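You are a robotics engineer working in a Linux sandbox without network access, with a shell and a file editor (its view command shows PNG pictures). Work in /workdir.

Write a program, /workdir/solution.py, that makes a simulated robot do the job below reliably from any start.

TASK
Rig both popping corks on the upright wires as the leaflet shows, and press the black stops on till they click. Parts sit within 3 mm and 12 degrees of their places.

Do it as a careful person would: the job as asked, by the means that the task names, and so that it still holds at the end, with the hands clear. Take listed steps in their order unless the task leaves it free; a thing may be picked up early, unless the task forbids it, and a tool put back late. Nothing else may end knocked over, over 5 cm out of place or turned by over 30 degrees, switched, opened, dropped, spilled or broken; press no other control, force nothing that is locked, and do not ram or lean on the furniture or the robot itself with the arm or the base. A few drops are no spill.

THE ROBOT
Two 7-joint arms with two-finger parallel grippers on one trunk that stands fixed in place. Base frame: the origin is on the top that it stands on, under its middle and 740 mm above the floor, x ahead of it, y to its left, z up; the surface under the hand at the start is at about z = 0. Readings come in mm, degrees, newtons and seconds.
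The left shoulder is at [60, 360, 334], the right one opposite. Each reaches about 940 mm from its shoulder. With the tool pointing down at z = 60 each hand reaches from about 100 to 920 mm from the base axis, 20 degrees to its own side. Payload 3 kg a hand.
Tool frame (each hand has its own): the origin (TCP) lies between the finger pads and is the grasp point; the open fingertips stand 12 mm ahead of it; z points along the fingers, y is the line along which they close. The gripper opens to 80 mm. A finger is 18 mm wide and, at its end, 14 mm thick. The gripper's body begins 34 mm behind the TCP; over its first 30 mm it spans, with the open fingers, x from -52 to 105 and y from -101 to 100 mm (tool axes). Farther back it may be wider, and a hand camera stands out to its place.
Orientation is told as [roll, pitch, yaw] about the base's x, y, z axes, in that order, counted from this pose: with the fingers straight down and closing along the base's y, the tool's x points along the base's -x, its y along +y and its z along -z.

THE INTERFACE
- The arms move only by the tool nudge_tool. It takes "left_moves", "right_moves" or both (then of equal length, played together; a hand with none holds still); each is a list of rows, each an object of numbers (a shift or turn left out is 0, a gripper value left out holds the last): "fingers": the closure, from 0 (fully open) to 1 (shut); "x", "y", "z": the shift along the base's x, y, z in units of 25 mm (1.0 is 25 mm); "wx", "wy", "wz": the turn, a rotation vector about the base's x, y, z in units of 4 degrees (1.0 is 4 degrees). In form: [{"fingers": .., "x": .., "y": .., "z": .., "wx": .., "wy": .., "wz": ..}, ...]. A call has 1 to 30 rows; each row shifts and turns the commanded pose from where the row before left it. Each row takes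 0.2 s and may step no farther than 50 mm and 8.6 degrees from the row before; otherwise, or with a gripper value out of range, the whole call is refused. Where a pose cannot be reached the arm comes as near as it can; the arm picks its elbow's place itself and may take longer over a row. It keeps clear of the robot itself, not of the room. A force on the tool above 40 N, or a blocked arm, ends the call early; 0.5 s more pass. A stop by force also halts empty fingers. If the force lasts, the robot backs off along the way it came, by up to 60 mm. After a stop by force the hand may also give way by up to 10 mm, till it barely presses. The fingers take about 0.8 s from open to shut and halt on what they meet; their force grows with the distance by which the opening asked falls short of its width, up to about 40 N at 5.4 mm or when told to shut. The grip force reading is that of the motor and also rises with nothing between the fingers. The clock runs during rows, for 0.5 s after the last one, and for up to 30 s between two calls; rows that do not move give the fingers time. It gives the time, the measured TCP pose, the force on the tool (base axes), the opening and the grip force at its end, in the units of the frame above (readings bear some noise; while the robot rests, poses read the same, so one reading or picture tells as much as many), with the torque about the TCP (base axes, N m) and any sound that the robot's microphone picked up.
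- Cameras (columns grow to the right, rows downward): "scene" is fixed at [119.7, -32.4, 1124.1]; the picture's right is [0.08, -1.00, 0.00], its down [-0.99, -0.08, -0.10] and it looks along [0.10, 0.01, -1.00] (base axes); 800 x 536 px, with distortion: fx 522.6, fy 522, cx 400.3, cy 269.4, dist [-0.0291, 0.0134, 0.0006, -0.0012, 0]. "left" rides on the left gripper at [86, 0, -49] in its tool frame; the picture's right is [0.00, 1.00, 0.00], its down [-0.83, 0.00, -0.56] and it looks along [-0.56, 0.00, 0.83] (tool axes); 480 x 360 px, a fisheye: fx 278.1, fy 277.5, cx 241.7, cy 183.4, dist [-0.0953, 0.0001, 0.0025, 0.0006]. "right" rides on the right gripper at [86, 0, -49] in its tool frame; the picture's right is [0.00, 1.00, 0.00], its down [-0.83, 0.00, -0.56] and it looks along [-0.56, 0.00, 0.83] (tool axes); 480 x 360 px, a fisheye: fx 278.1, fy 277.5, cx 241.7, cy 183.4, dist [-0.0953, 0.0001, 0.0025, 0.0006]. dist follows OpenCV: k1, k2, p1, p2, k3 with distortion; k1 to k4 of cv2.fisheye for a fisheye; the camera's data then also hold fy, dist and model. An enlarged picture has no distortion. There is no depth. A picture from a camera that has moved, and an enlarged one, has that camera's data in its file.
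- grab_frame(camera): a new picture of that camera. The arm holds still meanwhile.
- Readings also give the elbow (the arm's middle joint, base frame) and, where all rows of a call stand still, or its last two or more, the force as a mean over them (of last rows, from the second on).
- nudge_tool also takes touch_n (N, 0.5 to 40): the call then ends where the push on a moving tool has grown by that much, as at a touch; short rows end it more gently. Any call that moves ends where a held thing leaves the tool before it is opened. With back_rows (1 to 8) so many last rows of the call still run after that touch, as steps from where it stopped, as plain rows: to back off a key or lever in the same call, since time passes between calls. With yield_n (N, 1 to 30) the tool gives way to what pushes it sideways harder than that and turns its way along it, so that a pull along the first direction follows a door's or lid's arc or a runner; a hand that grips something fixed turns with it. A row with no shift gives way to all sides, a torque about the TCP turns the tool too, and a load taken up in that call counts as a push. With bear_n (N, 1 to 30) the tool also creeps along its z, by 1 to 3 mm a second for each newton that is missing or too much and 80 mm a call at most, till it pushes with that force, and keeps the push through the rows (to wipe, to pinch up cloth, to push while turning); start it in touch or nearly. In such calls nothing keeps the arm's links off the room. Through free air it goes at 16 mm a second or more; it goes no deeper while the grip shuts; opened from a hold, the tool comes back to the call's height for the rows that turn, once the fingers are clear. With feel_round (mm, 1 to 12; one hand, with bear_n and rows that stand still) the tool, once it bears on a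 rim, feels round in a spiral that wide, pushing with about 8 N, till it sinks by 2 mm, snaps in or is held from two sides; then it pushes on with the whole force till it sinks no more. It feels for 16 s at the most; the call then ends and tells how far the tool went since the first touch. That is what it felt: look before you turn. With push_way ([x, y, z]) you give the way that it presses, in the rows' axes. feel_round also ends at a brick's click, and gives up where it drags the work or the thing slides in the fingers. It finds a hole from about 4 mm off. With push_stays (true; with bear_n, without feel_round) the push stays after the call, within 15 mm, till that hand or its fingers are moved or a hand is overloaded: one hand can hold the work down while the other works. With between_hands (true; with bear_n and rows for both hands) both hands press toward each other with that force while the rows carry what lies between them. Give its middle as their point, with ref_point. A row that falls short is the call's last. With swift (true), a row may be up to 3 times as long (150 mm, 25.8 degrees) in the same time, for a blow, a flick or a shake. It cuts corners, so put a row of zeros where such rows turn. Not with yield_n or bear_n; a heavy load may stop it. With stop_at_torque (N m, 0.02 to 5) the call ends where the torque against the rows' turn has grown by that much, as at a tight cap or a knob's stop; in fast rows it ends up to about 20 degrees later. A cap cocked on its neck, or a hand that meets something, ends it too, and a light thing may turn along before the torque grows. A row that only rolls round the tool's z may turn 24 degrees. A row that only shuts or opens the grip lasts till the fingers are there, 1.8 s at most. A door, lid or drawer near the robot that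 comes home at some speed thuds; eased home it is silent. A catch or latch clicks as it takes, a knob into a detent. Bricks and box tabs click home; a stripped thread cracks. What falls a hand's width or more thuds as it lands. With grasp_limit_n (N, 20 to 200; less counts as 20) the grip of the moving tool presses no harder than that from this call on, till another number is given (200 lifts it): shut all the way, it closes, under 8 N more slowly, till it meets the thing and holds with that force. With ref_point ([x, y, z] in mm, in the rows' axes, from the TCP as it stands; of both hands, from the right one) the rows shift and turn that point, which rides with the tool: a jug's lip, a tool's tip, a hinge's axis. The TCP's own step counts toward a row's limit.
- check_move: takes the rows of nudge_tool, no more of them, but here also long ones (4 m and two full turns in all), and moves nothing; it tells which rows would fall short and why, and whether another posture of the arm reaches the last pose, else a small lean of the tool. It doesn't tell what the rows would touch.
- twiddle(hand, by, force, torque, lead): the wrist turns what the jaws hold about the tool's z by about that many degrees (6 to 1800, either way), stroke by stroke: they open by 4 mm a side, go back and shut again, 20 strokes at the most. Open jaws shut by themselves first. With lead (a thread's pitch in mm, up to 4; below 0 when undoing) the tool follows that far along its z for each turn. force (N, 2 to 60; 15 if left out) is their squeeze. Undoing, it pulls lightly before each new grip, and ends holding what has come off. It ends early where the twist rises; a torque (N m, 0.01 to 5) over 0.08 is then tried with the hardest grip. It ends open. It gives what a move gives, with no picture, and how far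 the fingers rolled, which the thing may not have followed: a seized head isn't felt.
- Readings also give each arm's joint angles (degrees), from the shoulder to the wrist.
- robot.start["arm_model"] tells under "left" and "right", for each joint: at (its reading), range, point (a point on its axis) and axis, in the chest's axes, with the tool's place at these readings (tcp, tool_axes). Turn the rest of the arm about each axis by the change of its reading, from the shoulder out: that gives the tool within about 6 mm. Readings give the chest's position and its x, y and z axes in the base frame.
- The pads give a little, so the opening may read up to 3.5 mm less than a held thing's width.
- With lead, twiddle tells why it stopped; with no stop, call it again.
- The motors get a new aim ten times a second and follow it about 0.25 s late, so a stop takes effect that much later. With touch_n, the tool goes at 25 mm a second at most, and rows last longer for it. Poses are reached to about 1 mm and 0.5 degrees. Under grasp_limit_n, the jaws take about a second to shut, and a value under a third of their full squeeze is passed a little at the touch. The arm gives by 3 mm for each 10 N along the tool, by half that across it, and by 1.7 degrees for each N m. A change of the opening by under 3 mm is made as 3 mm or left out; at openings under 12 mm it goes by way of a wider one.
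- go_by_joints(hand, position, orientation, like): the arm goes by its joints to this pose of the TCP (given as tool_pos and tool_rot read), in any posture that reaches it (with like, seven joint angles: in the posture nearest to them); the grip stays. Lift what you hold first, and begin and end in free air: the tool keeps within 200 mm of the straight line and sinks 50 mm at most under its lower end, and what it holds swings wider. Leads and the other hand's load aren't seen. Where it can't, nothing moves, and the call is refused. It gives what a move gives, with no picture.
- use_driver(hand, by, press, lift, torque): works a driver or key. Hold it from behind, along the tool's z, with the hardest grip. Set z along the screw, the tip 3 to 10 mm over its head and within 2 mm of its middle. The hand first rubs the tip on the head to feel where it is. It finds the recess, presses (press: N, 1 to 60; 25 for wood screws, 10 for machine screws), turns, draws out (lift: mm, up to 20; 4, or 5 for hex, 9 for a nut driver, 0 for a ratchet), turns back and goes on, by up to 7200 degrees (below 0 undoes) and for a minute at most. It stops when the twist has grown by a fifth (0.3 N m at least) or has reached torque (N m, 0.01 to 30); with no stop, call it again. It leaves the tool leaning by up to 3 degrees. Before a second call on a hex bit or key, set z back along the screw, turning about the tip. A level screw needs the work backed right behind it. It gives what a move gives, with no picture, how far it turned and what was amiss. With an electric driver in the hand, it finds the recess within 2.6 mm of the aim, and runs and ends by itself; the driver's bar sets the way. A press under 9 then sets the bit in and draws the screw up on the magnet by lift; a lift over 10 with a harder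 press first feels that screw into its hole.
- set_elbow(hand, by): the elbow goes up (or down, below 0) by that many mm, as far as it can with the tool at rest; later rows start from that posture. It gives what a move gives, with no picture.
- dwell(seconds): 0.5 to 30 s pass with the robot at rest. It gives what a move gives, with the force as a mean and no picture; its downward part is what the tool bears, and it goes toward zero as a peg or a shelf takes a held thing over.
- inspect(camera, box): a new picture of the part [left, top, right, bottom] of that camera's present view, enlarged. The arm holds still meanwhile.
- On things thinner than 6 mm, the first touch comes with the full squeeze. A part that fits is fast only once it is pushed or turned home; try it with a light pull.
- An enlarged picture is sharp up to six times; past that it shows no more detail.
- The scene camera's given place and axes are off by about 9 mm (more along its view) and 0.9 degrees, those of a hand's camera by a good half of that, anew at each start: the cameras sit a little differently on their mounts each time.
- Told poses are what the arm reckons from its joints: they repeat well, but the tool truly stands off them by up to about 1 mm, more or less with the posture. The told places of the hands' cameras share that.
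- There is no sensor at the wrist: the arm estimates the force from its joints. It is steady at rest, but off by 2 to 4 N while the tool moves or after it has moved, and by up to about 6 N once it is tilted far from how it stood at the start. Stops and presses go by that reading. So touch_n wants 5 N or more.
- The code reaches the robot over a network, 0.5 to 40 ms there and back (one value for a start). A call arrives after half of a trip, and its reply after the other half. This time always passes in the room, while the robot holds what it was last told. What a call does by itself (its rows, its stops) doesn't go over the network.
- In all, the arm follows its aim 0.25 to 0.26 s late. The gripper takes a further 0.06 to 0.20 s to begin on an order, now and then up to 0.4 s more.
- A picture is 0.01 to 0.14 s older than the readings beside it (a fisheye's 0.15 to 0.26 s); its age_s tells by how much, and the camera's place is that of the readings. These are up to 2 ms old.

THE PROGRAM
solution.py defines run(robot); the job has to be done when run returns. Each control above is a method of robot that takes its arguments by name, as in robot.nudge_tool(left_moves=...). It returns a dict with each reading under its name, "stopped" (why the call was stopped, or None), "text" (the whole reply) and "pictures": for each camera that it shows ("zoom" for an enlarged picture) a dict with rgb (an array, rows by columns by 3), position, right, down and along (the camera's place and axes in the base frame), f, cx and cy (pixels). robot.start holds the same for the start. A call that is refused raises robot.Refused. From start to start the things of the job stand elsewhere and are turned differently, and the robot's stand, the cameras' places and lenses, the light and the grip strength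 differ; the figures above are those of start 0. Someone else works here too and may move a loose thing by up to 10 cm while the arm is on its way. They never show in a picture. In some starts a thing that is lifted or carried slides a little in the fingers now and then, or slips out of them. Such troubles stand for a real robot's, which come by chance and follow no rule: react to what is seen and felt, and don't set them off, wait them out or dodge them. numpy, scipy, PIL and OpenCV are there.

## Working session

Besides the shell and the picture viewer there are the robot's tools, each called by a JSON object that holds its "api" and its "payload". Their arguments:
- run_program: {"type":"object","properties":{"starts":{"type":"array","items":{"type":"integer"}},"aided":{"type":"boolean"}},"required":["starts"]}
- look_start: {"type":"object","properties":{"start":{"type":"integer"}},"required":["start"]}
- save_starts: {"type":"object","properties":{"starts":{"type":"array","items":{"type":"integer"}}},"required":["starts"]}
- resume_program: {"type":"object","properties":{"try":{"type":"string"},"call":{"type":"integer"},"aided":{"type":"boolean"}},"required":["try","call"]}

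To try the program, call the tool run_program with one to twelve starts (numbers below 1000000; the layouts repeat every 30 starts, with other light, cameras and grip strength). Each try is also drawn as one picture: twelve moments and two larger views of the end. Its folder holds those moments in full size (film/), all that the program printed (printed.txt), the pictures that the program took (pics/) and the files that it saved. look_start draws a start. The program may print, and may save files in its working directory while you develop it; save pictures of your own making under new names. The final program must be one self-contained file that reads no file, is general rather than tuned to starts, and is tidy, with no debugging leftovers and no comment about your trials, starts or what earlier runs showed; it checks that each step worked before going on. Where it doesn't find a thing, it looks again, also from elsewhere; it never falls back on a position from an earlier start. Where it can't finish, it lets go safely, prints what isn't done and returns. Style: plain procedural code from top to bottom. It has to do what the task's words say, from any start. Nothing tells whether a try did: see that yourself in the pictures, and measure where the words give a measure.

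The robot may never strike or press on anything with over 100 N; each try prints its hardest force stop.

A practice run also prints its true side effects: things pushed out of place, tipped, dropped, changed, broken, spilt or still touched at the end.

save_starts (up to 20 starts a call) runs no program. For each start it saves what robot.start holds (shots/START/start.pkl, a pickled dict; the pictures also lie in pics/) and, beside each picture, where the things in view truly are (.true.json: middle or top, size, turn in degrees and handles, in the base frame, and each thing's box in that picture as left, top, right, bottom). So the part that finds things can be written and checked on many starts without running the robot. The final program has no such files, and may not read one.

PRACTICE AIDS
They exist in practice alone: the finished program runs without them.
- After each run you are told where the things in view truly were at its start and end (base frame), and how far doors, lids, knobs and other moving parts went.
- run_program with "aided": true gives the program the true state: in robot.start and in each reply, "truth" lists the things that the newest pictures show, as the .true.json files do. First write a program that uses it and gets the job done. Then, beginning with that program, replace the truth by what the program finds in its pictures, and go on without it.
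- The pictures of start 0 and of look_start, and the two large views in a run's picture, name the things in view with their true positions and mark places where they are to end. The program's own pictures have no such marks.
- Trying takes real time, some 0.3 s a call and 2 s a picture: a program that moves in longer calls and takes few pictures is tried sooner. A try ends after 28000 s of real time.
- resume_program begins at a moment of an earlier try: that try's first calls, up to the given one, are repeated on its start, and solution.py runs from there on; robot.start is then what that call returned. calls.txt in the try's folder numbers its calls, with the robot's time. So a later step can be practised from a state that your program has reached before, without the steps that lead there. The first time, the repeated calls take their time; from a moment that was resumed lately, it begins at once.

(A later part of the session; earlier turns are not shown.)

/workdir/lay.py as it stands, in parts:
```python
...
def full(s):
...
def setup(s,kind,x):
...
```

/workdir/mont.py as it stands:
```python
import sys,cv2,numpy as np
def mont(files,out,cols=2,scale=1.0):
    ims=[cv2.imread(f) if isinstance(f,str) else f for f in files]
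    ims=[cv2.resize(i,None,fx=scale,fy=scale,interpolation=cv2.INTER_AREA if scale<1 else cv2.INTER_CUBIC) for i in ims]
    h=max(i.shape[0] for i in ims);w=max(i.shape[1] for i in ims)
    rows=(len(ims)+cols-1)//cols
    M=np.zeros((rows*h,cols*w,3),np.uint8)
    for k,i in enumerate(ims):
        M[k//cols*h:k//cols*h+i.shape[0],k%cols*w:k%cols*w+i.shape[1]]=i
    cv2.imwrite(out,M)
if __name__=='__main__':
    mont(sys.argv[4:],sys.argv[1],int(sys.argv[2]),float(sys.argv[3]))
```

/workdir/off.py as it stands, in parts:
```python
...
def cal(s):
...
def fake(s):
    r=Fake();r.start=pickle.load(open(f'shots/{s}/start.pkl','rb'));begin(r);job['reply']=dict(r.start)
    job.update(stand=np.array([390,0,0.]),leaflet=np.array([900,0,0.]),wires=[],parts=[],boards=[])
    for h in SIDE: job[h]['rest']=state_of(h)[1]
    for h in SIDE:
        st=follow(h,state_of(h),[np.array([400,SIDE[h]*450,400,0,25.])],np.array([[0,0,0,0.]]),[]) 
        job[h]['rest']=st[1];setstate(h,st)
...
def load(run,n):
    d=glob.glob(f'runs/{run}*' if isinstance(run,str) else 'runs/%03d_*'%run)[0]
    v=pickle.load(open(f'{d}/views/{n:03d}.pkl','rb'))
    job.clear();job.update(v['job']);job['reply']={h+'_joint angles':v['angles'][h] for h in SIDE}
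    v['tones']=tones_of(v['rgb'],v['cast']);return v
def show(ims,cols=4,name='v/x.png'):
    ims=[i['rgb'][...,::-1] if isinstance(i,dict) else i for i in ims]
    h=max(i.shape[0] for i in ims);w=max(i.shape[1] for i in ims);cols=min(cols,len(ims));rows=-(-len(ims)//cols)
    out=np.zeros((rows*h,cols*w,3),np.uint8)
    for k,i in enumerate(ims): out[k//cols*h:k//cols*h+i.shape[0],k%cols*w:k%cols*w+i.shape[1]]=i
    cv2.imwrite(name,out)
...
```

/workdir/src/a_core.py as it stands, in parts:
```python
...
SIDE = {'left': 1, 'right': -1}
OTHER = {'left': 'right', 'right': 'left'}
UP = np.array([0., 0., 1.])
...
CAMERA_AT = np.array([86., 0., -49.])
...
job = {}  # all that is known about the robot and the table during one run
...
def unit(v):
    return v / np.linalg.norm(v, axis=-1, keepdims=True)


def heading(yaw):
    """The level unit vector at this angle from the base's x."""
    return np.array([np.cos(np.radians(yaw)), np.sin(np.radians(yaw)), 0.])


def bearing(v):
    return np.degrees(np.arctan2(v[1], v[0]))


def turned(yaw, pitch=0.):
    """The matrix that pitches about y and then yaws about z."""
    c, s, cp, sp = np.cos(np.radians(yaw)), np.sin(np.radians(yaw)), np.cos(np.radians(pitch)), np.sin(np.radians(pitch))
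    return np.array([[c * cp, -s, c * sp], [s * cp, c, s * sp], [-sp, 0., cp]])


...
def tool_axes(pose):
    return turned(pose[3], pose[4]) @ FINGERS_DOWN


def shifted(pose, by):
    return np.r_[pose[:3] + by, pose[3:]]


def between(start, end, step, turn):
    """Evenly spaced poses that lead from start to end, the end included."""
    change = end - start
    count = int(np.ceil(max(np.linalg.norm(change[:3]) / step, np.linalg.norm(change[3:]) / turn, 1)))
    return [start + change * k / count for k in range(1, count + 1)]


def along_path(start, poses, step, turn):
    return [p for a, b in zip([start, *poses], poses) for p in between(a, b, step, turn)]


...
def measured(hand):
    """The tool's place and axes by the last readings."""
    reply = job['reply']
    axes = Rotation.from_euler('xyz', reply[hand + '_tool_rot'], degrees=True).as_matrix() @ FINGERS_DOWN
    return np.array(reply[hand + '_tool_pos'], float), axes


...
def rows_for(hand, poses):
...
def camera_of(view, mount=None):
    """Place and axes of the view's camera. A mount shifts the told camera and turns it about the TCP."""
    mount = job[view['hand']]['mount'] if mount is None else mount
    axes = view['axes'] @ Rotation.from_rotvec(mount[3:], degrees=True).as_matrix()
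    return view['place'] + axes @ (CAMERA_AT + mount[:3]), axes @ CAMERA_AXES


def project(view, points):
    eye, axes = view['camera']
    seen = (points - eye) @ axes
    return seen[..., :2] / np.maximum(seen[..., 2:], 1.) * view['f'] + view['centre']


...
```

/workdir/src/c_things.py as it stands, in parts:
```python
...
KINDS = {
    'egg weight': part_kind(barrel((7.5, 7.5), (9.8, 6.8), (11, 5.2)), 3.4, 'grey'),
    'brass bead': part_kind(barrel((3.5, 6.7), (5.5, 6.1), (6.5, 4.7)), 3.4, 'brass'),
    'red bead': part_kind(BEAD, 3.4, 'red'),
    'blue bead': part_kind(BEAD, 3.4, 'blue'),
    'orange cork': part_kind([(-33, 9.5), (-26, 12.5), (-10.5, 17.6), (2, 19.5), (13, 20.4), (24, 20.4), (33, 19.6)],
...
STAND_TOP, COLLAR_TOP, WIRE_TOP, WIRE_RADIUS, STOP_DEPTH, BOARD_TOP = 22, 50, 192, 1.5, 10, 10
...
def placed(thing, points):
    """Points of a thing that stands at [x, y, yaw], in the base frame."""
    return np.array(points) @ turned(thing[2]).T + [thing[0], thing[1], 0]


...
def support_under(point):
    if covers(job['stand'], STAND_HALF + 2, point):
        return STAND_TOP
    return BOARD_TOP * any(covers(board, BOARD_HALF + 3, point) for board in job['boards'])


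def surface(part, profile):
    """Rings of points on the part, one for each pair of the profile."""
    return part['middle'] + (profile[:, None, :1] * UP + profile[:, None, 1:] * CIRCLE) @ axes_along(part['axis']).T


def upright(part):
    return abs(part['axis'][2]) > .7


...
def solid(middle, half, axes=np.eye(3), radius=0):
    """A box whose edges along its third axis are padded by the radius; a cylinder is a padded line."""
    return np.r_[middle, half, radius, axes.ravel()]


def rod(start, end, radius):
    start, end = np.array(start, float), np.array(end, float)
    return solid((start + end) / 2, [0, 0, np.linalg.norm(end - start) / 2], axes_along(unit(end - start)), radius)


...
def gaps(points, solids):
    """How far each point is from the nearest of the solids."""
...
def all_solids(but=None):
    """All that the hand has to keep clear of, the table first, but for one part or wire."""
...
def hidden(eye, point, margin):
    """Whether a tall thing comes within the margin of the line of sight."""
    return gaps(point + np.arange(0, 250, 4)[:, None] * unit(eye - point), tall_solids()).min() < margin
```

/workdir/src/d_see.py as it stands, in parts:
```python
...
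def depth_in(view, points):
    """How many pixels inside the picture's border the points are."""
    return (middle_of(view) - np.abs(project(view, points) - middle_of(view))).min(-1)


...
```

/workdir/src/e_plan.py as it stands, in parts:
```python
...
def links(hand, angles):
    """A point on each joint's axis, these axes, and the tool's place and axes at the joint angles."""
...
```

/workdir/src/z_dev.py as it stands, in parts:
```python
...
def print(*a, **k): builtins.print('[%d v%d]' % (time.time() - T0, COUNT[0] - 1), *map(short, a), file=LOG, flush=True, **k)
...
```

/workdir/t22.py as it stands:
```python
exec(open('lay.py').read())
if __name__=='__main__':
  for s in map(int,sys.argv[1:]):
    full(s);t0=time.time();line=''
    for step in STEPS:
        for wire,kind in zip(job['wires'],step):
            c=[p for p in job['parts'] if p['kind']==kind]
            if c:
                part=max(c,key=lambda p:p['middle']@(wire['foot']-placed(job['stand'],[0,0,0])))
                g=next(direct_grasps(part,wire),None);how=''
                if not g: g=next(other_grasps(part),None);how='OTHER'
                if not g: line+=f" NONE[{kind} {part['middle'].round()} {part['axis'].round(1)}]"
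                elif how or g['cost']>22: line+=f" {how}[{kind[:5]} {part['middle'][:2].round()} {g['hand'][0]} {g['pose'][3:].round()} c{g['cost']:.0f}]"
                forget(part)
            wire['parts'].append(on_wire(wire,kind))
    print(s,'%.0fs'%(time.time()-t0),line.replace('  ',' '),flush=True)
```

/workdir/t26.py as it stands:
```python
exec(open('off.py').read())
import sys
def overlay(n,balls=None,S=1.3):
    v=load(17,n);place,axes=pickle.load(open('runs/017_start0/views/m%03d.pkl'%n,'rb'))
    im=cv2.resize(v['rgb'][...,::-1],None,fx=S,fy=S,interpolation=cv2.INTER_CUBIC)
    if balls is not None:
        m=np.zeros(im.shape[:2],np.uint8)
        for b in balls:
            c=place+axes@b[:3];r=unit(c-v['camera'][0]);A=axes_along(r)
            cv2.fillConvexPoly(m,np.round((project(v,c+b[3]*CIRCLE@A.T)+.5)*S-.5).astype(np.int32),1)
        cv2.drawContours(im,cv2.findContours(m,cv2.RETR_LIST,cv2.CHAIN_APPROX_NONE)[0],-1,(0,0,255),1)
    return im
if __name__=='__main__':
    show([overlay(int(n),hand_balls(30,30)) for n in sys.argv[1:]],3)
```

View /workdir/v/x.png

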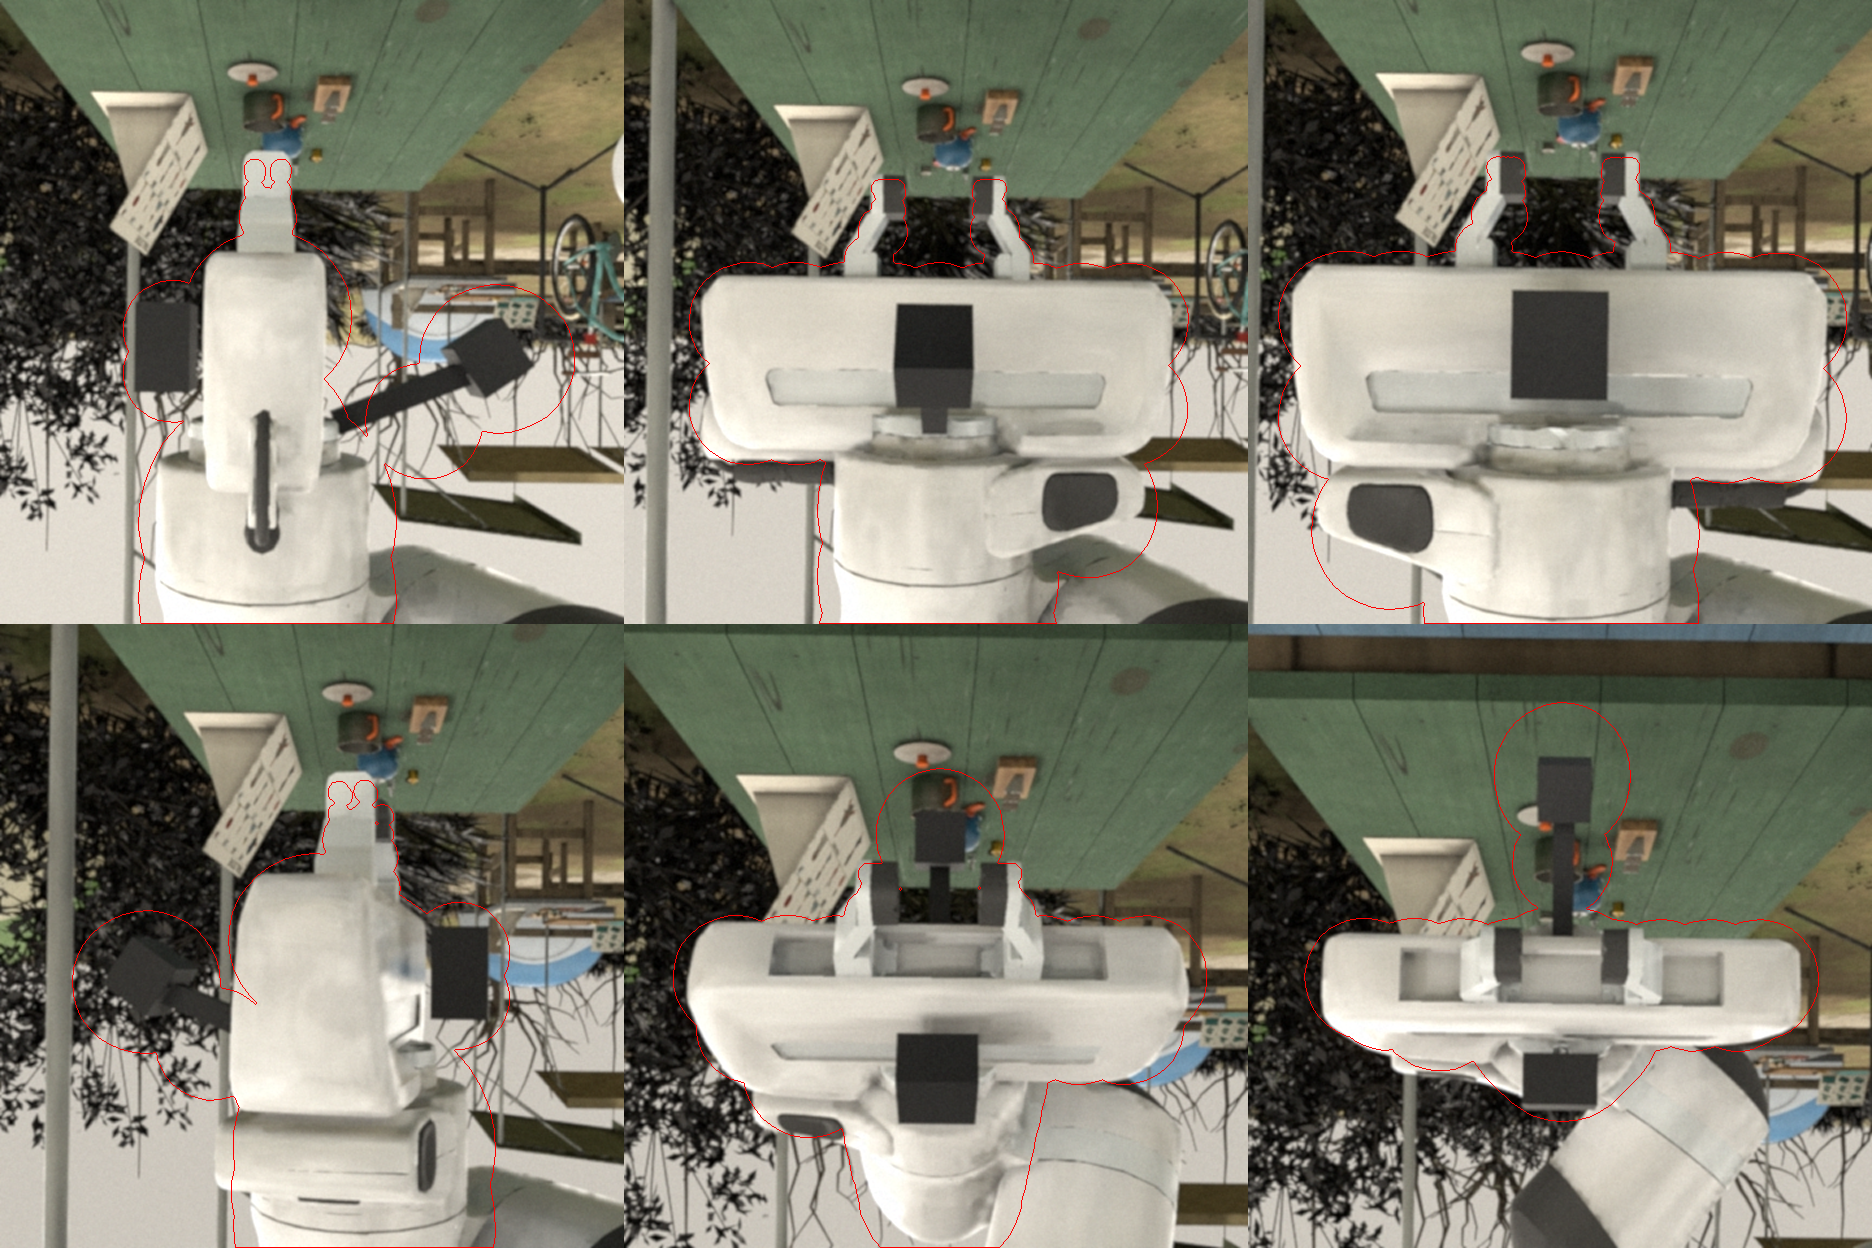

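```bash
cd /workdir && cat > t27.py <<'E'
exec(open('t26.py').read().split("if __name__")[0])
A=[]
for s in range(30):
    fake(s);st=job['robot'].start
    for h in SIDE:
        p,ax=measured(h);L=st['pictures'][h];A.append(np.r_[(L['position']-p)@ax,np.array(L['along'])@ax])
A=np.array(A);print(A.min(0),A.max(0))
HB = ([(x, y, z, 12) for x in (-11, 11) for y in range(-92, 93, 23) for z in (-44, -62, -80, -98)])
HB = np.array([(0, y, z, 23) for y in np.linspace(-83, 83, 11) for z in (-53, -72, -91)]
              + [(-39, y, z, 17) for y in (-7, 7) for z in (-57, -76)] + [(0, y, -128, 26) for y in (50, 68)]
              + [(0, 0, z, 49) for z in range(-135, -256, -20)]
              + [(96, 0, -73, 22), (73, 0, -83, 11), (58, 0, -89, 11), (43, 0, -95, 11), (0, 0, -100, 35)])
def fingers(narrow,wide):
    f = [(x, y, z, 4) for x in (-5, 5) for y in np.linspace(narrow / 2 + 4, wide / 2 + 10.5, 4) for z in (8,2, -4)]
    f += [(0, wide / 2 + 10, -14, 11), (0, wide / 2 + 16, -27, 11)]
    return np.r_[f,np.array(f)*[1,-1,1,1]]
def wrist(n):
    v=load(17,n);place,axes=pickle.load(open('runs/017_start0/views/m%03d.pkl'%n,'rb'))
    P,X,_,_=links('left',np.array(v['angles']['left']))
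    W=[(P[5]+o*X[5],r) for o,r in ((0,56),(-40,56),(-80,56))]+[((P[5]+P[6])/2,54)]
    if n==3: print((P-place)@axes,X@axes)
    return np.array([np.r_[(p-place)@axes,r] for p,r in W])
show([overlay(n,np.r_[HB,fingers(30,30),wrist(n)],1.) for n in (2,4,6,8,10,12,3,5,7,9,11,13)],4)
E
python t27.py
```

```text
[ 84.18  -1.8  -49.5   -0.56  -0.     0.83] [ 87.7    1.8  -48.4   -0.56   0.     0.83]
[[ 359.06  230.93   94.87]
 [ 359.06  230.93   94.87]
 [ 492.68  256.27 -190.4 ]
 [ 428.29  217.36 -224.05]
 [  79.42   37.72 -206.76]
 [  79.42   37.72 -206.76]
 [   0.13   -0.29  -99.78]] [[ 0.   -0.    1.  ]
 [-0.19  0.98  0.  ]
 [-0.42 -0.08  0.9 ]
 [-0.46  0.88 -0.14]
 [ 0.87  0.42 -0.25]
 [-0.43  0.9   0.  ]
 [-0.    0.   -1.  ]]
```

View /workdir/v/x.png

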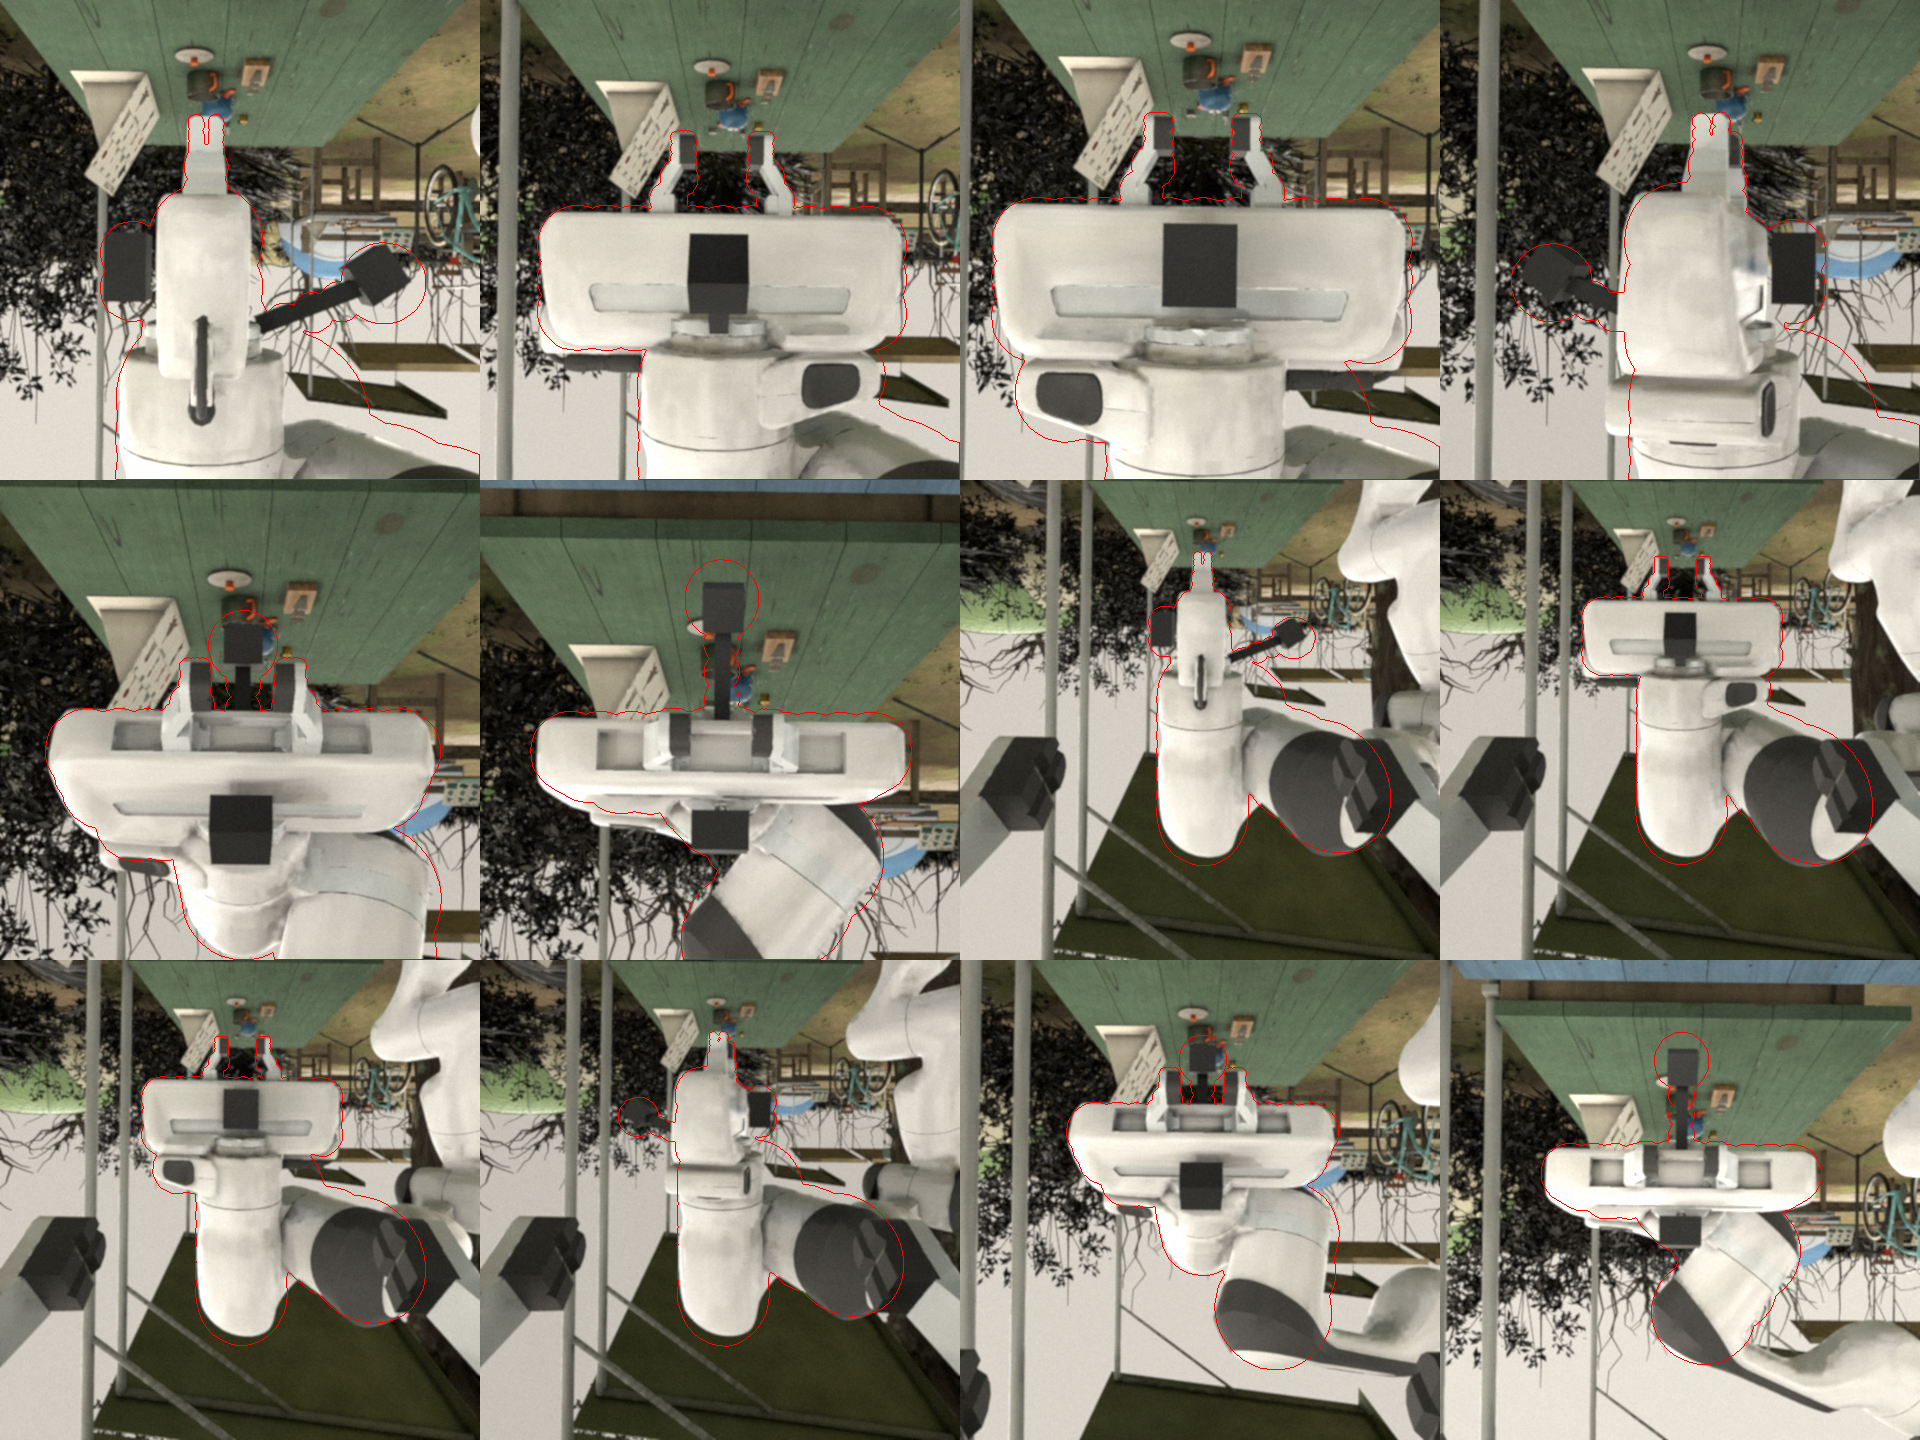

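```bash
cd /workdir && mkdir -p old && cp -r src old/src_a && cat > src/e_plan.py <<'E'


# ---------------------------------------------------------------- planning moves

TRAVEL_HEIGHTS, LOOSE_TOP, HOVER, OVER_TIP = (110, 170, 250, 330), 76, 60, 18
JOINT_MARGINS = np.array([6, 6, 6, 3, 6, 6, 6])

# Balls that cover the hand with a margin, as x, y, z in tool axes and radius: its body, what sticks out
# of that, its flange, and the camera on its stalk. The camera's line of sight to the fingers has its own.
HAND_BALLS = ([(0, y, z, 26) for y in range(-84, 85, 21) for z in (-54, -73, -92)]
              + [(-39, y, z, 19) for y in (-7, 7) for z in (-57, -76)] + [(0, 63, -130, 32)]
              + [(0, 0, -95, 36)] + [(0, 0, z, 51) for z in range(-135, -256, -24)]
              + [(93, 0, -73, 24), (72, 0, -83, 13), (57, 0, -89, 13), (42, 0, -95, 13)])
SIGHT_BALLS = [(78, 0, -44, 6), (63, 0, -35, 6), (48, 0, -26, 6), (34, 0, -18, 5)]


def hand_balls(narrow, wide, held=None):
    """The balls of the hand, of its fingers anywhere between two openings, and of what they hold."""
    fingers = [(x, y, z, 4) for x in (-5, 5) for y in np.linspace(narrow / 2 + 4, wide / 2 + 10.5, 4) for z in (4, -4)]
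    fingers += [(0, wide / 2 + 9, -14, 11), (0, wide / 2 + 16, -27, 11)]
    balls = [HAND_BALLS, fingers, np.array(fingers) * [1, -1, 1, 1]]
    if held:
        inside = surface(held, KINDS[held['kind']]['profile'] * [.9, 1] - [0, 3.5])[:, ::6].reshape(-1, 3)
        balls.append(np.column_stack([inside, np.full(len(inside), 1.)]))
    return np.concatenate(balls)


def clearance(poses, balls, solids):
    points = np.array([pose[:3] + balls[:, :3] @ tool_axes(pose).T for pose in poses])
    return (gaps(points, solids) - balls[:, 3]).min()


def links(hand, angles):
    """A point on each joint's axis, these axes, and the tool's place and axes at the joint angles."""
    model = job[hand]['model']
    turns = Rotation.from_rotvec(model['axis'] * (angles - model['at'])[:, None], degrees=True).as_matrix()
    spin, offset, points, axes = np.eye(3), job['chest'], [], []
    for point, axis, turn in zip(model['point'], model['axis'], turns):
        points.append(spin @ point + offset)
        axes.append(spin @ axis)
        spin = spin @ turn
        offset = points[-1] - spin @ point
    return np.array(points), np.array(axes), spin @ model['tcp'] + offset, spin @ model['tool_axes'].T


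def forearm_balls(points, axes):
    """The balls of the forearm and of the wrist, whose motor sticks out to one side."""
    line = np.linspace(points[3], points[5], 7)
    middles = np.r_[line, line[4:] - 45 * axes[5], line[5:] - 80 * axes[5]]
    return np.column_stack([middles, [85, 80, 75, 70, 60, 58, 58, 60, 58, 60, 56, 60]])


def resting_arm(hand):
    points, _, place, axes = links(hand, job[hand]['rest'])
    return [rod(points[0], points[3], 90), rod(points[3], points[5], 90), rod(place - 320 * axes[:, 2], place, 120)]


def follow(hand, state, poses, balls, solids):
    """The state, a pose and joint angles, after the way through the poses; None if that way isn't free.

    The arm is taken to move its joints as little as it can, as the robot does.
    """
    angles, solids, forearm = state[1], solids + resting_arm(OTHER[hand]), []
    if clearance(along_path(state[0], poses, 12, 3), balls, solids) < 0:
        return None
    low, high = job[hand]['model']['range'].T
    low, high = np.minimum(low + JOINT_MARGINS, angles - 1), np.maximum(high - JOINT_MARGINS, angles + 1)
    for pose in along_path(state[0], poses, 25, 5):
        for most in (25, 2):
            points, axes, place, frame = links(hand, angles)
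            error = np.r_[(pose[:3] - place) / 1000, np.cross(frame.T, tool_axes(pose).T).sum(0) / 2]
            jacobian = np.r_[np.cross(axes, place - points).T / 1000, axes.T]
            change = np.degrees(jacobian.T @ np.linalg.solve(jacobian @ jacobian.T + 1e-5 * np.eye(6), error))
            angles = angles + change
            if np.abs(change).max() > most or (angles < low).any() or (angles > high).any():
                return None
        forearm.append(forearm_balls(points, axes))
    forearm = np.concatenate(forearm)
    return (poses[-1], angles) if (gaps(forearm[:, :3], solids) > forearm[:, 3]).all() else None


def state_of(hand):
    return job[hand]['pose'], np.array(job['reply'][hand + '_joint angles'])


def reachable(hand, poses):
    """Whether the robot's own check, which knows its body, lets the hand go through the poses."""
    steps = along_path(job[hand]['pose'], poses, 300, 40)[:30]
    return 'would fall short' not in job['robot'].check_move(**{hand + '_moves': rows_for(hand, steps)})['text']


def raised(pose, height=TRAVEL_HEIGHTS[-1]):
    return np.r_[pose[:2], max(pose[2], height), pose[3:]]


def route(start, goal, height=TRAVEL_HEIGHTS[-1]):
    return [raised(start, height), raised(goal, height), goal]


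def free_way(hand, state, poses, balls, solids):
    """The lowest free way to the first of the poses and on through the others, and the state after it.

    It goes up, across and down, and crosses over the height of any loose part. Both are None if there is none.
    """
    if clearance(along_path(poses[0], poses, 12, 3), balls, solids) >= 0:
        for height in TRAVEL_HEIGHTS:
            way = route(state[0], poses[0], height) + poses[1:]
            if clearance(between(*way[:2], 25, 5), balls, solids + [solid([0, 0, 0], [2000, 2000, LOOSE_TOP])]) > 12:
                after = follow(hand, state, way, balls, solids)
                if after:
                    return way, after
    return None, None


def backed(pose, by):
    return shifted(pose, -by * tool_axes(pose)[:, 2])


def in_tool(pose, part):
    """The part in tool axes, once the jaws have centred it and turned it square to them."""
    axes = tool_axes(pose)
    middle, axis = (part['middle'] - pose[:3]) @ axes, part['axis'] @ axes
    square = np.array([0, 1, 0] if abs(axis[1]) > .7 else [1, 0, 1])
    return dict(part, middle=middle * [1, 0, 1], axis=unit(axis * square))


def carried(place, axes, held):
    return dict(held, middle=place + axes @ held['middle'], axis=axes @ held['axis'])


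def fingertip_drop(pitch):
    """How far under the TCP the fingertips reach, with a little to spare."""
    return 1 + 12.3 * np.cos(np.radians(pitch)) + 9 * abs(np.sin(np.radians(pitch)))


def grasp_pose(part, yaw, pitch, slide):
    """Where to hold the part, with the fingers clear of the ground and the hand's body clear of the part."""
    kind = KINDS[part['kind']]
    pose = np.r_[part['middle'] + (kind['grip'] + slide) * part['axis'], yaw, pitch]
    pose = backed(pose, max(0, -28 - surface(in_tool(pose, part), kind['profile'])[..., 2].min()))
    pose[2] = max(pose[2], support_under(part['middle']) + fingertip_drop(pitch))
    return pose


def grasps(part, crosswise):
    """Ways to take the part, the likeliest first. Crosswise, a lying part is taken by its ends."""
    kind, solids, found = KINDS[part['kind']], all_solids(part), []
    width = 2 * (kind['half'] if crosswise else kind['radius'])
    if upright(part):
        ways = itertools.product(range(-180, 180, 5), [0], [0])
    else:
        slides = [-kind['grip']] if crosswise else (0, -kind['half'] / 2.5, kind['half'] / 2.5)
        ways = itertools.product(bearing(part['axis']) + np.array([0, 180]) + 90 * crosswise, (0, -6, 6, -12, 12), slides)
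    for (yaw, skew, slide), pitch, gap in itertools.product(ways, (-25, -12, 0, 10, 20, 30, 40, 55, 70), (5 + width / 20, 3)):
        pose, opening = grasp_pose(part, yaw + skew, pitch, slide), min(width + 2 * gap + abs(skew) / 3, 80)
        room, held = clearance([pose], np.r_[hand_balls(width, opening), SIGHT_BALLS], solids), in_tool(pose, part)
        # A camera that looks along the hole sees best where it is.
        cost = (15 * abs(np.cross(held['axis'], unit(CAMERA_AT))[1]) + max(pitch - 30, 0) / 3.5 + abs(slide) * 3
                + abs(skew) + 8 * max(4.5 - room, 0) + 12 * (gap == 3))
        for hand, turn in itertools.product(SIDE, (-360, 0, 360)) if room > .5 else ():
            wound = pose + [0, 0, 0, turn, 0]
            strain = abs(wound[3] + SIDE[hand] * 20) * .03 - np.clip(SIDE[hand] * pose[1], -300, 150) * .04
            failures = sum(np.abs(wound - earlier).max() < 18 for earlier in job['tried'])
            if abs(wound[3]) < 270:
                found += [{'hand': hand, 'pose': wound, 'slide': slide, 'width': width, 'opening': opening, 'held': held,
                           'out': out, 'cost': cost + strain + 10 * failures + 6 * (out is UP)}
                          for out in (-tool_axes(pose)[:, 2], UP)[:1 + (pitch != 0)]]
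    return sorted(found, key=lambda grasp: grasp['cost'])


def parking_pose(hand):
    return np.array([400., SIDE[hand] * 450, 400, 0, 25])


def over(grasp, height=HOVER):
    return shifted(grasp['pose'], height * grasp['out'])


def balls_of(grasp, holding):
    return hand_balls(grasp['width'], grasp['opening'], grasp['held'] if holding else None)


def way_to_pick(part, grasp):
    """The way from the parking place down to the part, and the state once it is lifted; None if there is none."""
    hand, solids = grasp['hand'], all_solids(part)
    parked = parking_pose(hand), job[hand]['rest']
    way, state = free_way(hand, parked, [over(grasp), grasp['pose']], balls_of(grasp, False), solids)
    return way, state and follow(hand, state, [over(grasp)], balls_of(grasp, True), solids)


def upright_pitch(held):
    """The tool's pitch at which the held part stands upright."""
    return np.degrees(np.arctan2(held['axis'][0], -held['axis'][2]))


def holding_pose(held, yaw, foot):
    """The tool's pose at which the held part stands upright with its foot at this point."""
    pose = np.array([0, 0, 0, yaw, upright_pitch(held)])
    return shifted(pose, foot + KINDS[held['kind']]['half'] * UP - tool_axes(pose) @ held['middle'])


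def threading_depth(kind):
    """How far the part is led down the wire: the stop to its seat, the others till the tip is past the fingers."""
    return STOP_DEPTH if kind == 'black stop' else KINDS[kind]['half'] + KINDS[kind]['grip'] + 12


def ways_to_thread(grasp, state, wire):
    """Ways to put the held part on the wire: the part as held, top end first, and the poses.

    The third and the fourth pose are to either side of the wire, where the camera sees it past the fingers.
    """
    hand, held, tip, solids = grasp['hand'], grasp['held'], wire['foot'] + WIRE_TOP * UP, all_solids(wire)
    ends = [held, dict(held, axis=-held['axis'])][:1 + KINDS[held['kind']]['either_way']]
    ways = [(end, yaw) for end in ends for yaw in range(-240, 241, 15) if abs(upright_pitch(end)) < 100]
    for end, yaw in sorted(ways, key=lambda way: abs(way[1] + SIDE[hand] * 20) + abs(upright_pitch(way[0]) - 60) * 3):
        above, down = (holding_pose(end, yaw, tip + UP * z) for z in (OVER_TIP, -threading_depth(end['kind'])))
        aside = (26 + grasp['width']) * tool_axes(above)[:, 1]
        sights = [shifted(backed(above, abs(above[4]) / 2.5), side * aside) for side in (1, -1)]
        if clearance([down], balls_of(grasp, False), solids) > 2:
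            way, after = free_way(hand, state, sights + [above], balls_of(grasp, True), all_solids())
            if way and follow(hand, after, [down, raised(down)], balls_of(grasp, False), solids):
                yield end, way + [down, raised(down)]


def direct_grasps(part, wire, most=None):
    """The grasps with which the part can go straight to the wire, each with the way to it."""
    failures = []
    for grasp in grasps(part, False)[:most]:
        pitch = upright_pitch(grasp['held'])
        sort = grasp['hand'], round(pitch)
        if (KINDS[part['kind']]['either_way'] or abs(pitch) < 95) and failures.count(sort) < 3:
            way, state = way_to_pick(part, grasp)
            if state and next(ways_to_thread(grasp, state, wire), None):
                yield grasp, way
            elif state:
                failures.append(sort)


def other_grasps(part):
    """The grasps with which the part can at least be put elsewhere, each with the way to it."""
    for crosswise in (False, True)[:2 - upright(part)]:
        for grasp in grasps(part, crosswise):
            way, state = way_to_pick(part, grasp)
            if state:
                yield grasp, way


def ways_to_set_down(grasp, wire):
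    """Ways to put the held part on a free spot of the table, first those from where it can go straight to the wire."""
    hand, held, pitch, solids = grasp['hand'], grasp['held'], grasp['pose'][4], all_solids()
    lowest = surface(carried(0, tool_axes([0, 0, 0, 0, pitch]), held), KINDS[held['kind']]['profile'])[..., 2].min()
    height, spare = max(.5 - lowest, fingertip_drop(pitch)), []
    free = [np.array([x, y, 5.]) for x in range(160, 600, 40) for y in range(-480, 481, 40)]
    free = [spot for spot in free if gaps(spot, solids[1:]) > 35 + KINDS[held['kind']]['half']]
    free.sort(key=lambda spot: np.linalg.norm(spot - wire['foot'] - [-40, 0, 0]))
    for spot, yaw in itertools.product(free[:60:4], (0, 45, -45, 90, -90, 135, -135, 180, -180)):
        pose = np.r_[spot[:2], height, yaw, pitch]
        way, _ = free_way(hand, state_of(hand), [shifted(pose, 20 * UP), pose], balls_of(grasp, True), solids)
        if way and next(direct_grasps(carried(pose[:3], tool_axes(pose), held), wire, 60), None):
            yield way
        elif way:
            spare.append(way)
    yield from spare
E
python - <<'E'
import pickle
ST=pickle.load(open('/workdir/v/stands.pkl','rb'));print(ST[13])
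s=open('/workdir/t22.py').read()
s=s.replace("g=next(direct_grasps(part,wire),None);how=''","g,w=next(direct_grasps(part,wire),(None,None));how=''").replace("g=next(other_grasps(part),None);how","g,w=next(other_grasps(part),(None,None));how")
open('/workdir/t22.py','w').write(s)
E
export OMP_NUM_THREADS=1; python t22.py $(seq 0 14) > v/a.txt & python t22.py $(seq 15 29) > v/b.txt; wait; cat v/a.txt v/b.txt | sed 's/  */ /g'; python -c "
exec(open('off.py').read())
print(cal(13)['stand'],cal(15)['stand'])"
```

```text
(290, 40)
0 7s 
1 6s 
2 6s 
3 7s 
4 12s [black [ 201. -341.] r [-7. 40.] c25]
5 9s 
6 6s [black [274. 124.] l [66. 40.] c70]
7 24s OTHER[black [ 210. -299.] r [35. 40.] c18]
8 6s [green [441. 76.] l [-158. 0.] c28] OTHER[black [ 458. -100.] r [-35. 20.] c13]
9 7s [black [ 395. -152.] r [136. -25.] c25]
10 6s OTHER[black [213. -35.] l [ 36. -12.] c8]
11 6s OTHER[black [403. 55.] l [ 3. 40.] c10]
12 11s 
13 10s OTHER[egg w [448. 289.] l [27. 0.] c-5] NONE[brass bead [267. 14. 6.] [0. 0. 1.]]
14 9s [black [ 306. -117.] l [-126. 30.] c35]
15 9s 
16 8s 
17 15s [brass [183. 401.] r [170. -25.] c31]
18 8s [orang [ 83. -16.] l [-30. 70.] c30] [black [ 209. -272.] l [-174. 0.] c42]
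19 5s 
20 7s 
21 14s [blue [422. 40.] l [-122. -25.] c28] OTHER[black [473. -56.] r [136. -25.] c8]
22 6s OTHER[black [ 413. -209.] r [6. 0.] c3]
23 13s 
24 6s 
25 10s 
26 20s OTHER[black [468. -36.] l [-133. -25.] c6] [black [ 128. -106.] l [-253. 20.] c35]
27 8s 
28 7s [green [522. 272.] l [103. 40.] c43]
29 7s OTHER[black [ 182. -247.] l [-166. -12.] c19]
[390.98  39.87  -0.29] [389.89  40.36  -0.2 ]
```

```bash
cd /workdir && python - <<'E'
import pickle
ST=pickle.load(open('/workdir/v/stands.pkl','rb'));ST[13]=(390,40);pickle.dump(ST,open('v/stands.pkl','wb'))
E
cat > t28.py <<'E'
exec(open('lay.py').read())
import sys
rng=np.random.default_rng(int(sys.argv[1]));C={'direct':0,'other':0,'none':0};t0=time.time()
while time.time()-t0<420:
    s=rng.integers(30);full(s);p=job['parts'][rng.integers(len(job['parts']))]
    part=setup(s,p['kind'],p['middle'][0]);K=KINDS[part['kind']]
    a=rng.uniform(0,360);m=part['middle']+heading(a)*rng.uniform(30,150)
    if rng.random()<.5 or 'stop' in part['kind']: part['axis']=turned(rng.uniform(-180,180),K['tilt'])[:,2];h=K['radius']
    else: part['axis']=UP;h=K['half']
    m[2]=h+support_under(m);part['middle']=m
    pts=surface(part,K['profile']).reshape(-1,3);pts=pts[pts[:,2]>m[2]-h+1.5]
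    if gaps(pts,all_solids(part)[1:]).min()<1 or not 60<m[0]<620 or abs(m[1])>520 or support_under(m)==STAND_TOP or ((m-placed(job['leaflet'],[0,0,0]))@turned(job['leaflet'][2]))[0]>0 and abs(m[1]-job['leaflet'][1])<220: continue
    t=time.time()
    if next(direct_grasps(part,job['wires'][rng.integers(2)]),None): r='direct'
    elif next(other_grasps(part),None): r='other'
    else: r='none';print(s,part['kind'],m.round(),part['axis'].round(1),job['stand'],job['leaflet'],'gap %.0f'%gaps(pts,all_solids(part)[1:]).min(),'%.0fs'%(time.time()-t),flush=True)
    C[r]+=1
print(C)
E
export OMP_NUM_THREADS=1; python t28.py 1 > v/a.txt & python t28.py 2 > v/b.txt; wait; cat v/a.txt v/b.txt | sed 's/  */ /g'
```

```text
10 brass bead [525. 153. 6.] [0. 0. 1.] [290. -10. 0.] [478.01 -82.36 -1. ] gap 14 1s
13 red bead [ 152. -423. 7.] [0. 0. 1.] [390. 40. 0.] [544. -42. 0.] gap 30 6s
11 egg weight [87. 7. 8.] [-1. -0.1 0. ] [340. 40. 0.] [541.01 20.64 -1. ] gap 25 1s
29 black stop [ 158. -355. 6.] [0.9 0.5 0. ] [340. 40. 0.] [549. 140. 0.] gap 12 0s
6 red bead [ 565. -147. 7.] [0. 0. 1.] [340. 40. 0.] [530.51 92.83 -6. ] gap 13 1s
7 black stop [ 107. -278. 6.] [-0.2 -1. 0. ] [340. 40. 0.] [543.06 43.72 2. ] gap 13 0s
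3 blue bead [99. 21. 7.] [0. 0. 1.] [390. 40. 0.] [595.01 -60.36 -1. ] gap 42 1s
13 egg weight [389. 161. 11.] [0. 0. 1.] [390. 40. 0.] [544. -42. 0.] gap 8 1s
12 brass bead [449. 57. 7.] [-0.8 -0.6 0. ] [390. 90. 0.] [588.06 138.72 2. ] gap 16 0s
22 black stop [ 462. -204. 6.] [ 0.6 -0.8 0. ] [ 290. -110. 0.] [483.13 -45.08 -3. ] gap 4 0s
7 black stop [ 160. -316. 6.] [-0.9 -0.4 0. ] [340. 40. 0.] [543.06 43.72 2. ] gap 29 4s
7 brass bead [ 161. -355. 7.] [0.6 0.8 0. ] [340. 40. 0.] [543.06 43.72 2. ] gap 19 0s
10 black stop [ 267. -117. 6.] [-0.9 0.5 0. ] [290. -10. 0.] [478.01 -82.36 -1. ] gap 1 1s
17 black stop [103. 28. 6.] [ 0.3 -1. 0. ] [290. 40. 0.] [446.43 37.68 10. ] gap 49 1s
26 brass bead [ 561. -188. 7.] [0.5 0.9 0. ] [390. -60. 0.] [583.36 60.81 5. ] gap 18 3s
17 brass bead [ 67. -234. 6.] [0. 0. 1.] [290. 40. 0.] [446.43 37.68 10. ] gap 21 2s
9 brass bead [79. 49. 7.] [0.7 0.8 0. ] [390. 40. 0.] [561.06 -30.72 -2. ] gap 34 0s
19 egg weight [440. 13. 11.] [0. 0. 1.] [390. 40. 0.] [557.23 84.44 4. ] gap 7 1s
23 brass bead [340. 34. 7.] [0.8 0.5 0. ] [390. -60. 0.] [ 549.06 -138.72 -2. ] gap 9 0s
7 black stop [ 151. -309. 6.] [-0.2 -1. 0. ] [340. 40. 0.] [543.06 43.72 2. ] gap 23 0s
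21 red bead [ 169. -375. 7.] [ 0.2 -1. 0. ] [390. -60. 0.] [ 595.06 -188.28 2. ] gap 28 1s
1 black stop [ 292. -102. 6.] [-1. -0.1 0. ] [340. -60. 0.] [ 518.06 -123.28 2. ] gap 1 0s
3 brass bead [ 93. -271. 6.] [0. 0. 1.] [390. 40. 0.] [595.01 -60.36 -1. ] gap 14 1s
{'direct': 324, 'other': 31, 'none': 23}
2 black stop [ 178. -399. 6.] [1. 0.1 0. ] [390. -60. 0.] [ 564.43 -209.32 10. ] gap 38 9s
1 blue bead [128. 298. 7.] [-0.6 -0.8 0. ] [340. -60. 0.] [ 518.06 -123.28 2. ] gap 11 0s
10 brass bead [241. 53. 7.] [-0.6 0.8 0. ] [290. -10. 0.] [478.01 -82.36 -1. ] gap 6 0s
17 black stop [86. 32. 6.] [1. 0.3 0. ] [290. 40. 0.] [446.43 37.68 10. ] gap 29 1s
22 black stop [ 533. -290. 6.] [-1. -0. 0.] [ 290. -110. 0.] [483.13 -45.08 -3. ] gap 20 0s
19 black stop [347. 11. 6.] [0.3 1. 0. ] [390. 40. 0.] [557.23 84.44 4. ] gap 1 0s
13 blue bead [441. 68. 7.] [0. 0. 1.] [390. 40. 0.] [544. -42. 0.] gap 9 1s
6 brass bead [388. -18. 6.] [0. 0. 1.] [340. 40. 0.] [530.51 92.83 -6. ] gap 7 1s
29 red bead [ 143. -374. 7.] [0. 0. 1.] [340. 40. 0.] [549. 140. 0.] gap 3 1s
{'direct': 280, 'other': 23, 'none': 9}
```

```bash
cd /workdir && ls src old && grep -c "" src/*.py && grep -n "def " src/g_act.py | head -30
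```

```text
old:
src_a

src:
a_core.py
b_fit.py
c_things.py
d_see.py
e_plan.py
f_setup.py
g_act.py
z_dev.py
src/a_core.py:203
src/b_fit.py:107
src/c_things.py:147
src/d_see.py:177
src/e_plan.py:263
src/f_setup.py:188
src/g_act.py:276
src/z_dev.py:38
5:def forget(part):
9:def glance_at(part):
27:def loose_part(kind, wire):
46:def hover(part, grasp):
66:def pick(part, wire):
95:def holds():
100:def carry(poses):
106:def see_held():
108:    def part_of(numbers):
126:def let_go(way):
134:def set_down(wire):
151:def wire_edges(view, tip):
156:def sight_wire(wire, sights):
167:def foot_of(held):
171:def lower(hand, wire, by, force):
178:def press(hand, wire):
185:def press_from_above(wire):
198:def thread(wire):
230:def sits_on(wire, kind):
243:def rig(wire, kind):
267:def run(robot):
```

```bash
cd /workdir && cat > t29.py <<'E'
exec(open('off.py').read())
p=np.array([2,-253,6.5]);ims=[];L=[]
for n in range(93,143):
    v=load('016_start1',n);v['camera']=camera_of(v);L.append((v['by'][0],v['hand'][0],*v['point'][:2].astype(int).tolist()))
    if depth_in(v,p)>0:
        print(n,v['point'],v['camera'][0].round(),depth_in(v,p),hidden(v['camera'][0],p,3));im=v['rgb'][...,::-1].copy();cv2.circle(im,tuple(project(v,p).astype(int)),25,(0,0,255),1);ims.append(im)
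print(L)
if ims: show(ims)
E
python t29.py | tr -d "' "
```

```text
107[160.-270.0.][318.-269.446.]5.7990116412692885False
134[70.-360.0.][302.-359.412.]66.40582710441652True
135[70.-180.0.][303.-179.412.]122.48619722430584False
[(s,l,160,450),(s,l,340,450),(s,l,520,450),(s,l,520,270),(s,l,340,270),(s,l,160,270),(s,l,160,90),(s,l,340,90),(s,l,520,90),(s,r,160,-450),(s,r,340,-450),(s,r,520,-450),(s,r,520,-270),(s,r,340,-270),(s,r,160,-270),(s,r,160,-90),(s,r,340,-90),(s,r,520,-90),(s,l,70,540),(s,l,250,540),(s,l,430,540),(s,l,610,540),(s,l,610,360),(s,l,430,360),(s,l,250,360),(s,l,70,360),(s,l,70,180),(s,l,250,180),(s,l,430,180),(s,l,610,180),(s,l,610,0),(s,l,430,0),(s,l,250,0),(s,l,70,0),(s,r,70,-540),(s,r,250,-540),(s,r,430,-540),(s,r,610,-540),(s,r,610,-360),(s,r,430,-360),(s,r,250,-360),(s,r,70,-360),(s,r,70,-180),(s,r,250,-180),(s,r,430,-180),(s,r,610,-180),(s,r,610,0),(s,r,430,0),(s,r,250,0),(s,r,70,0)]
```

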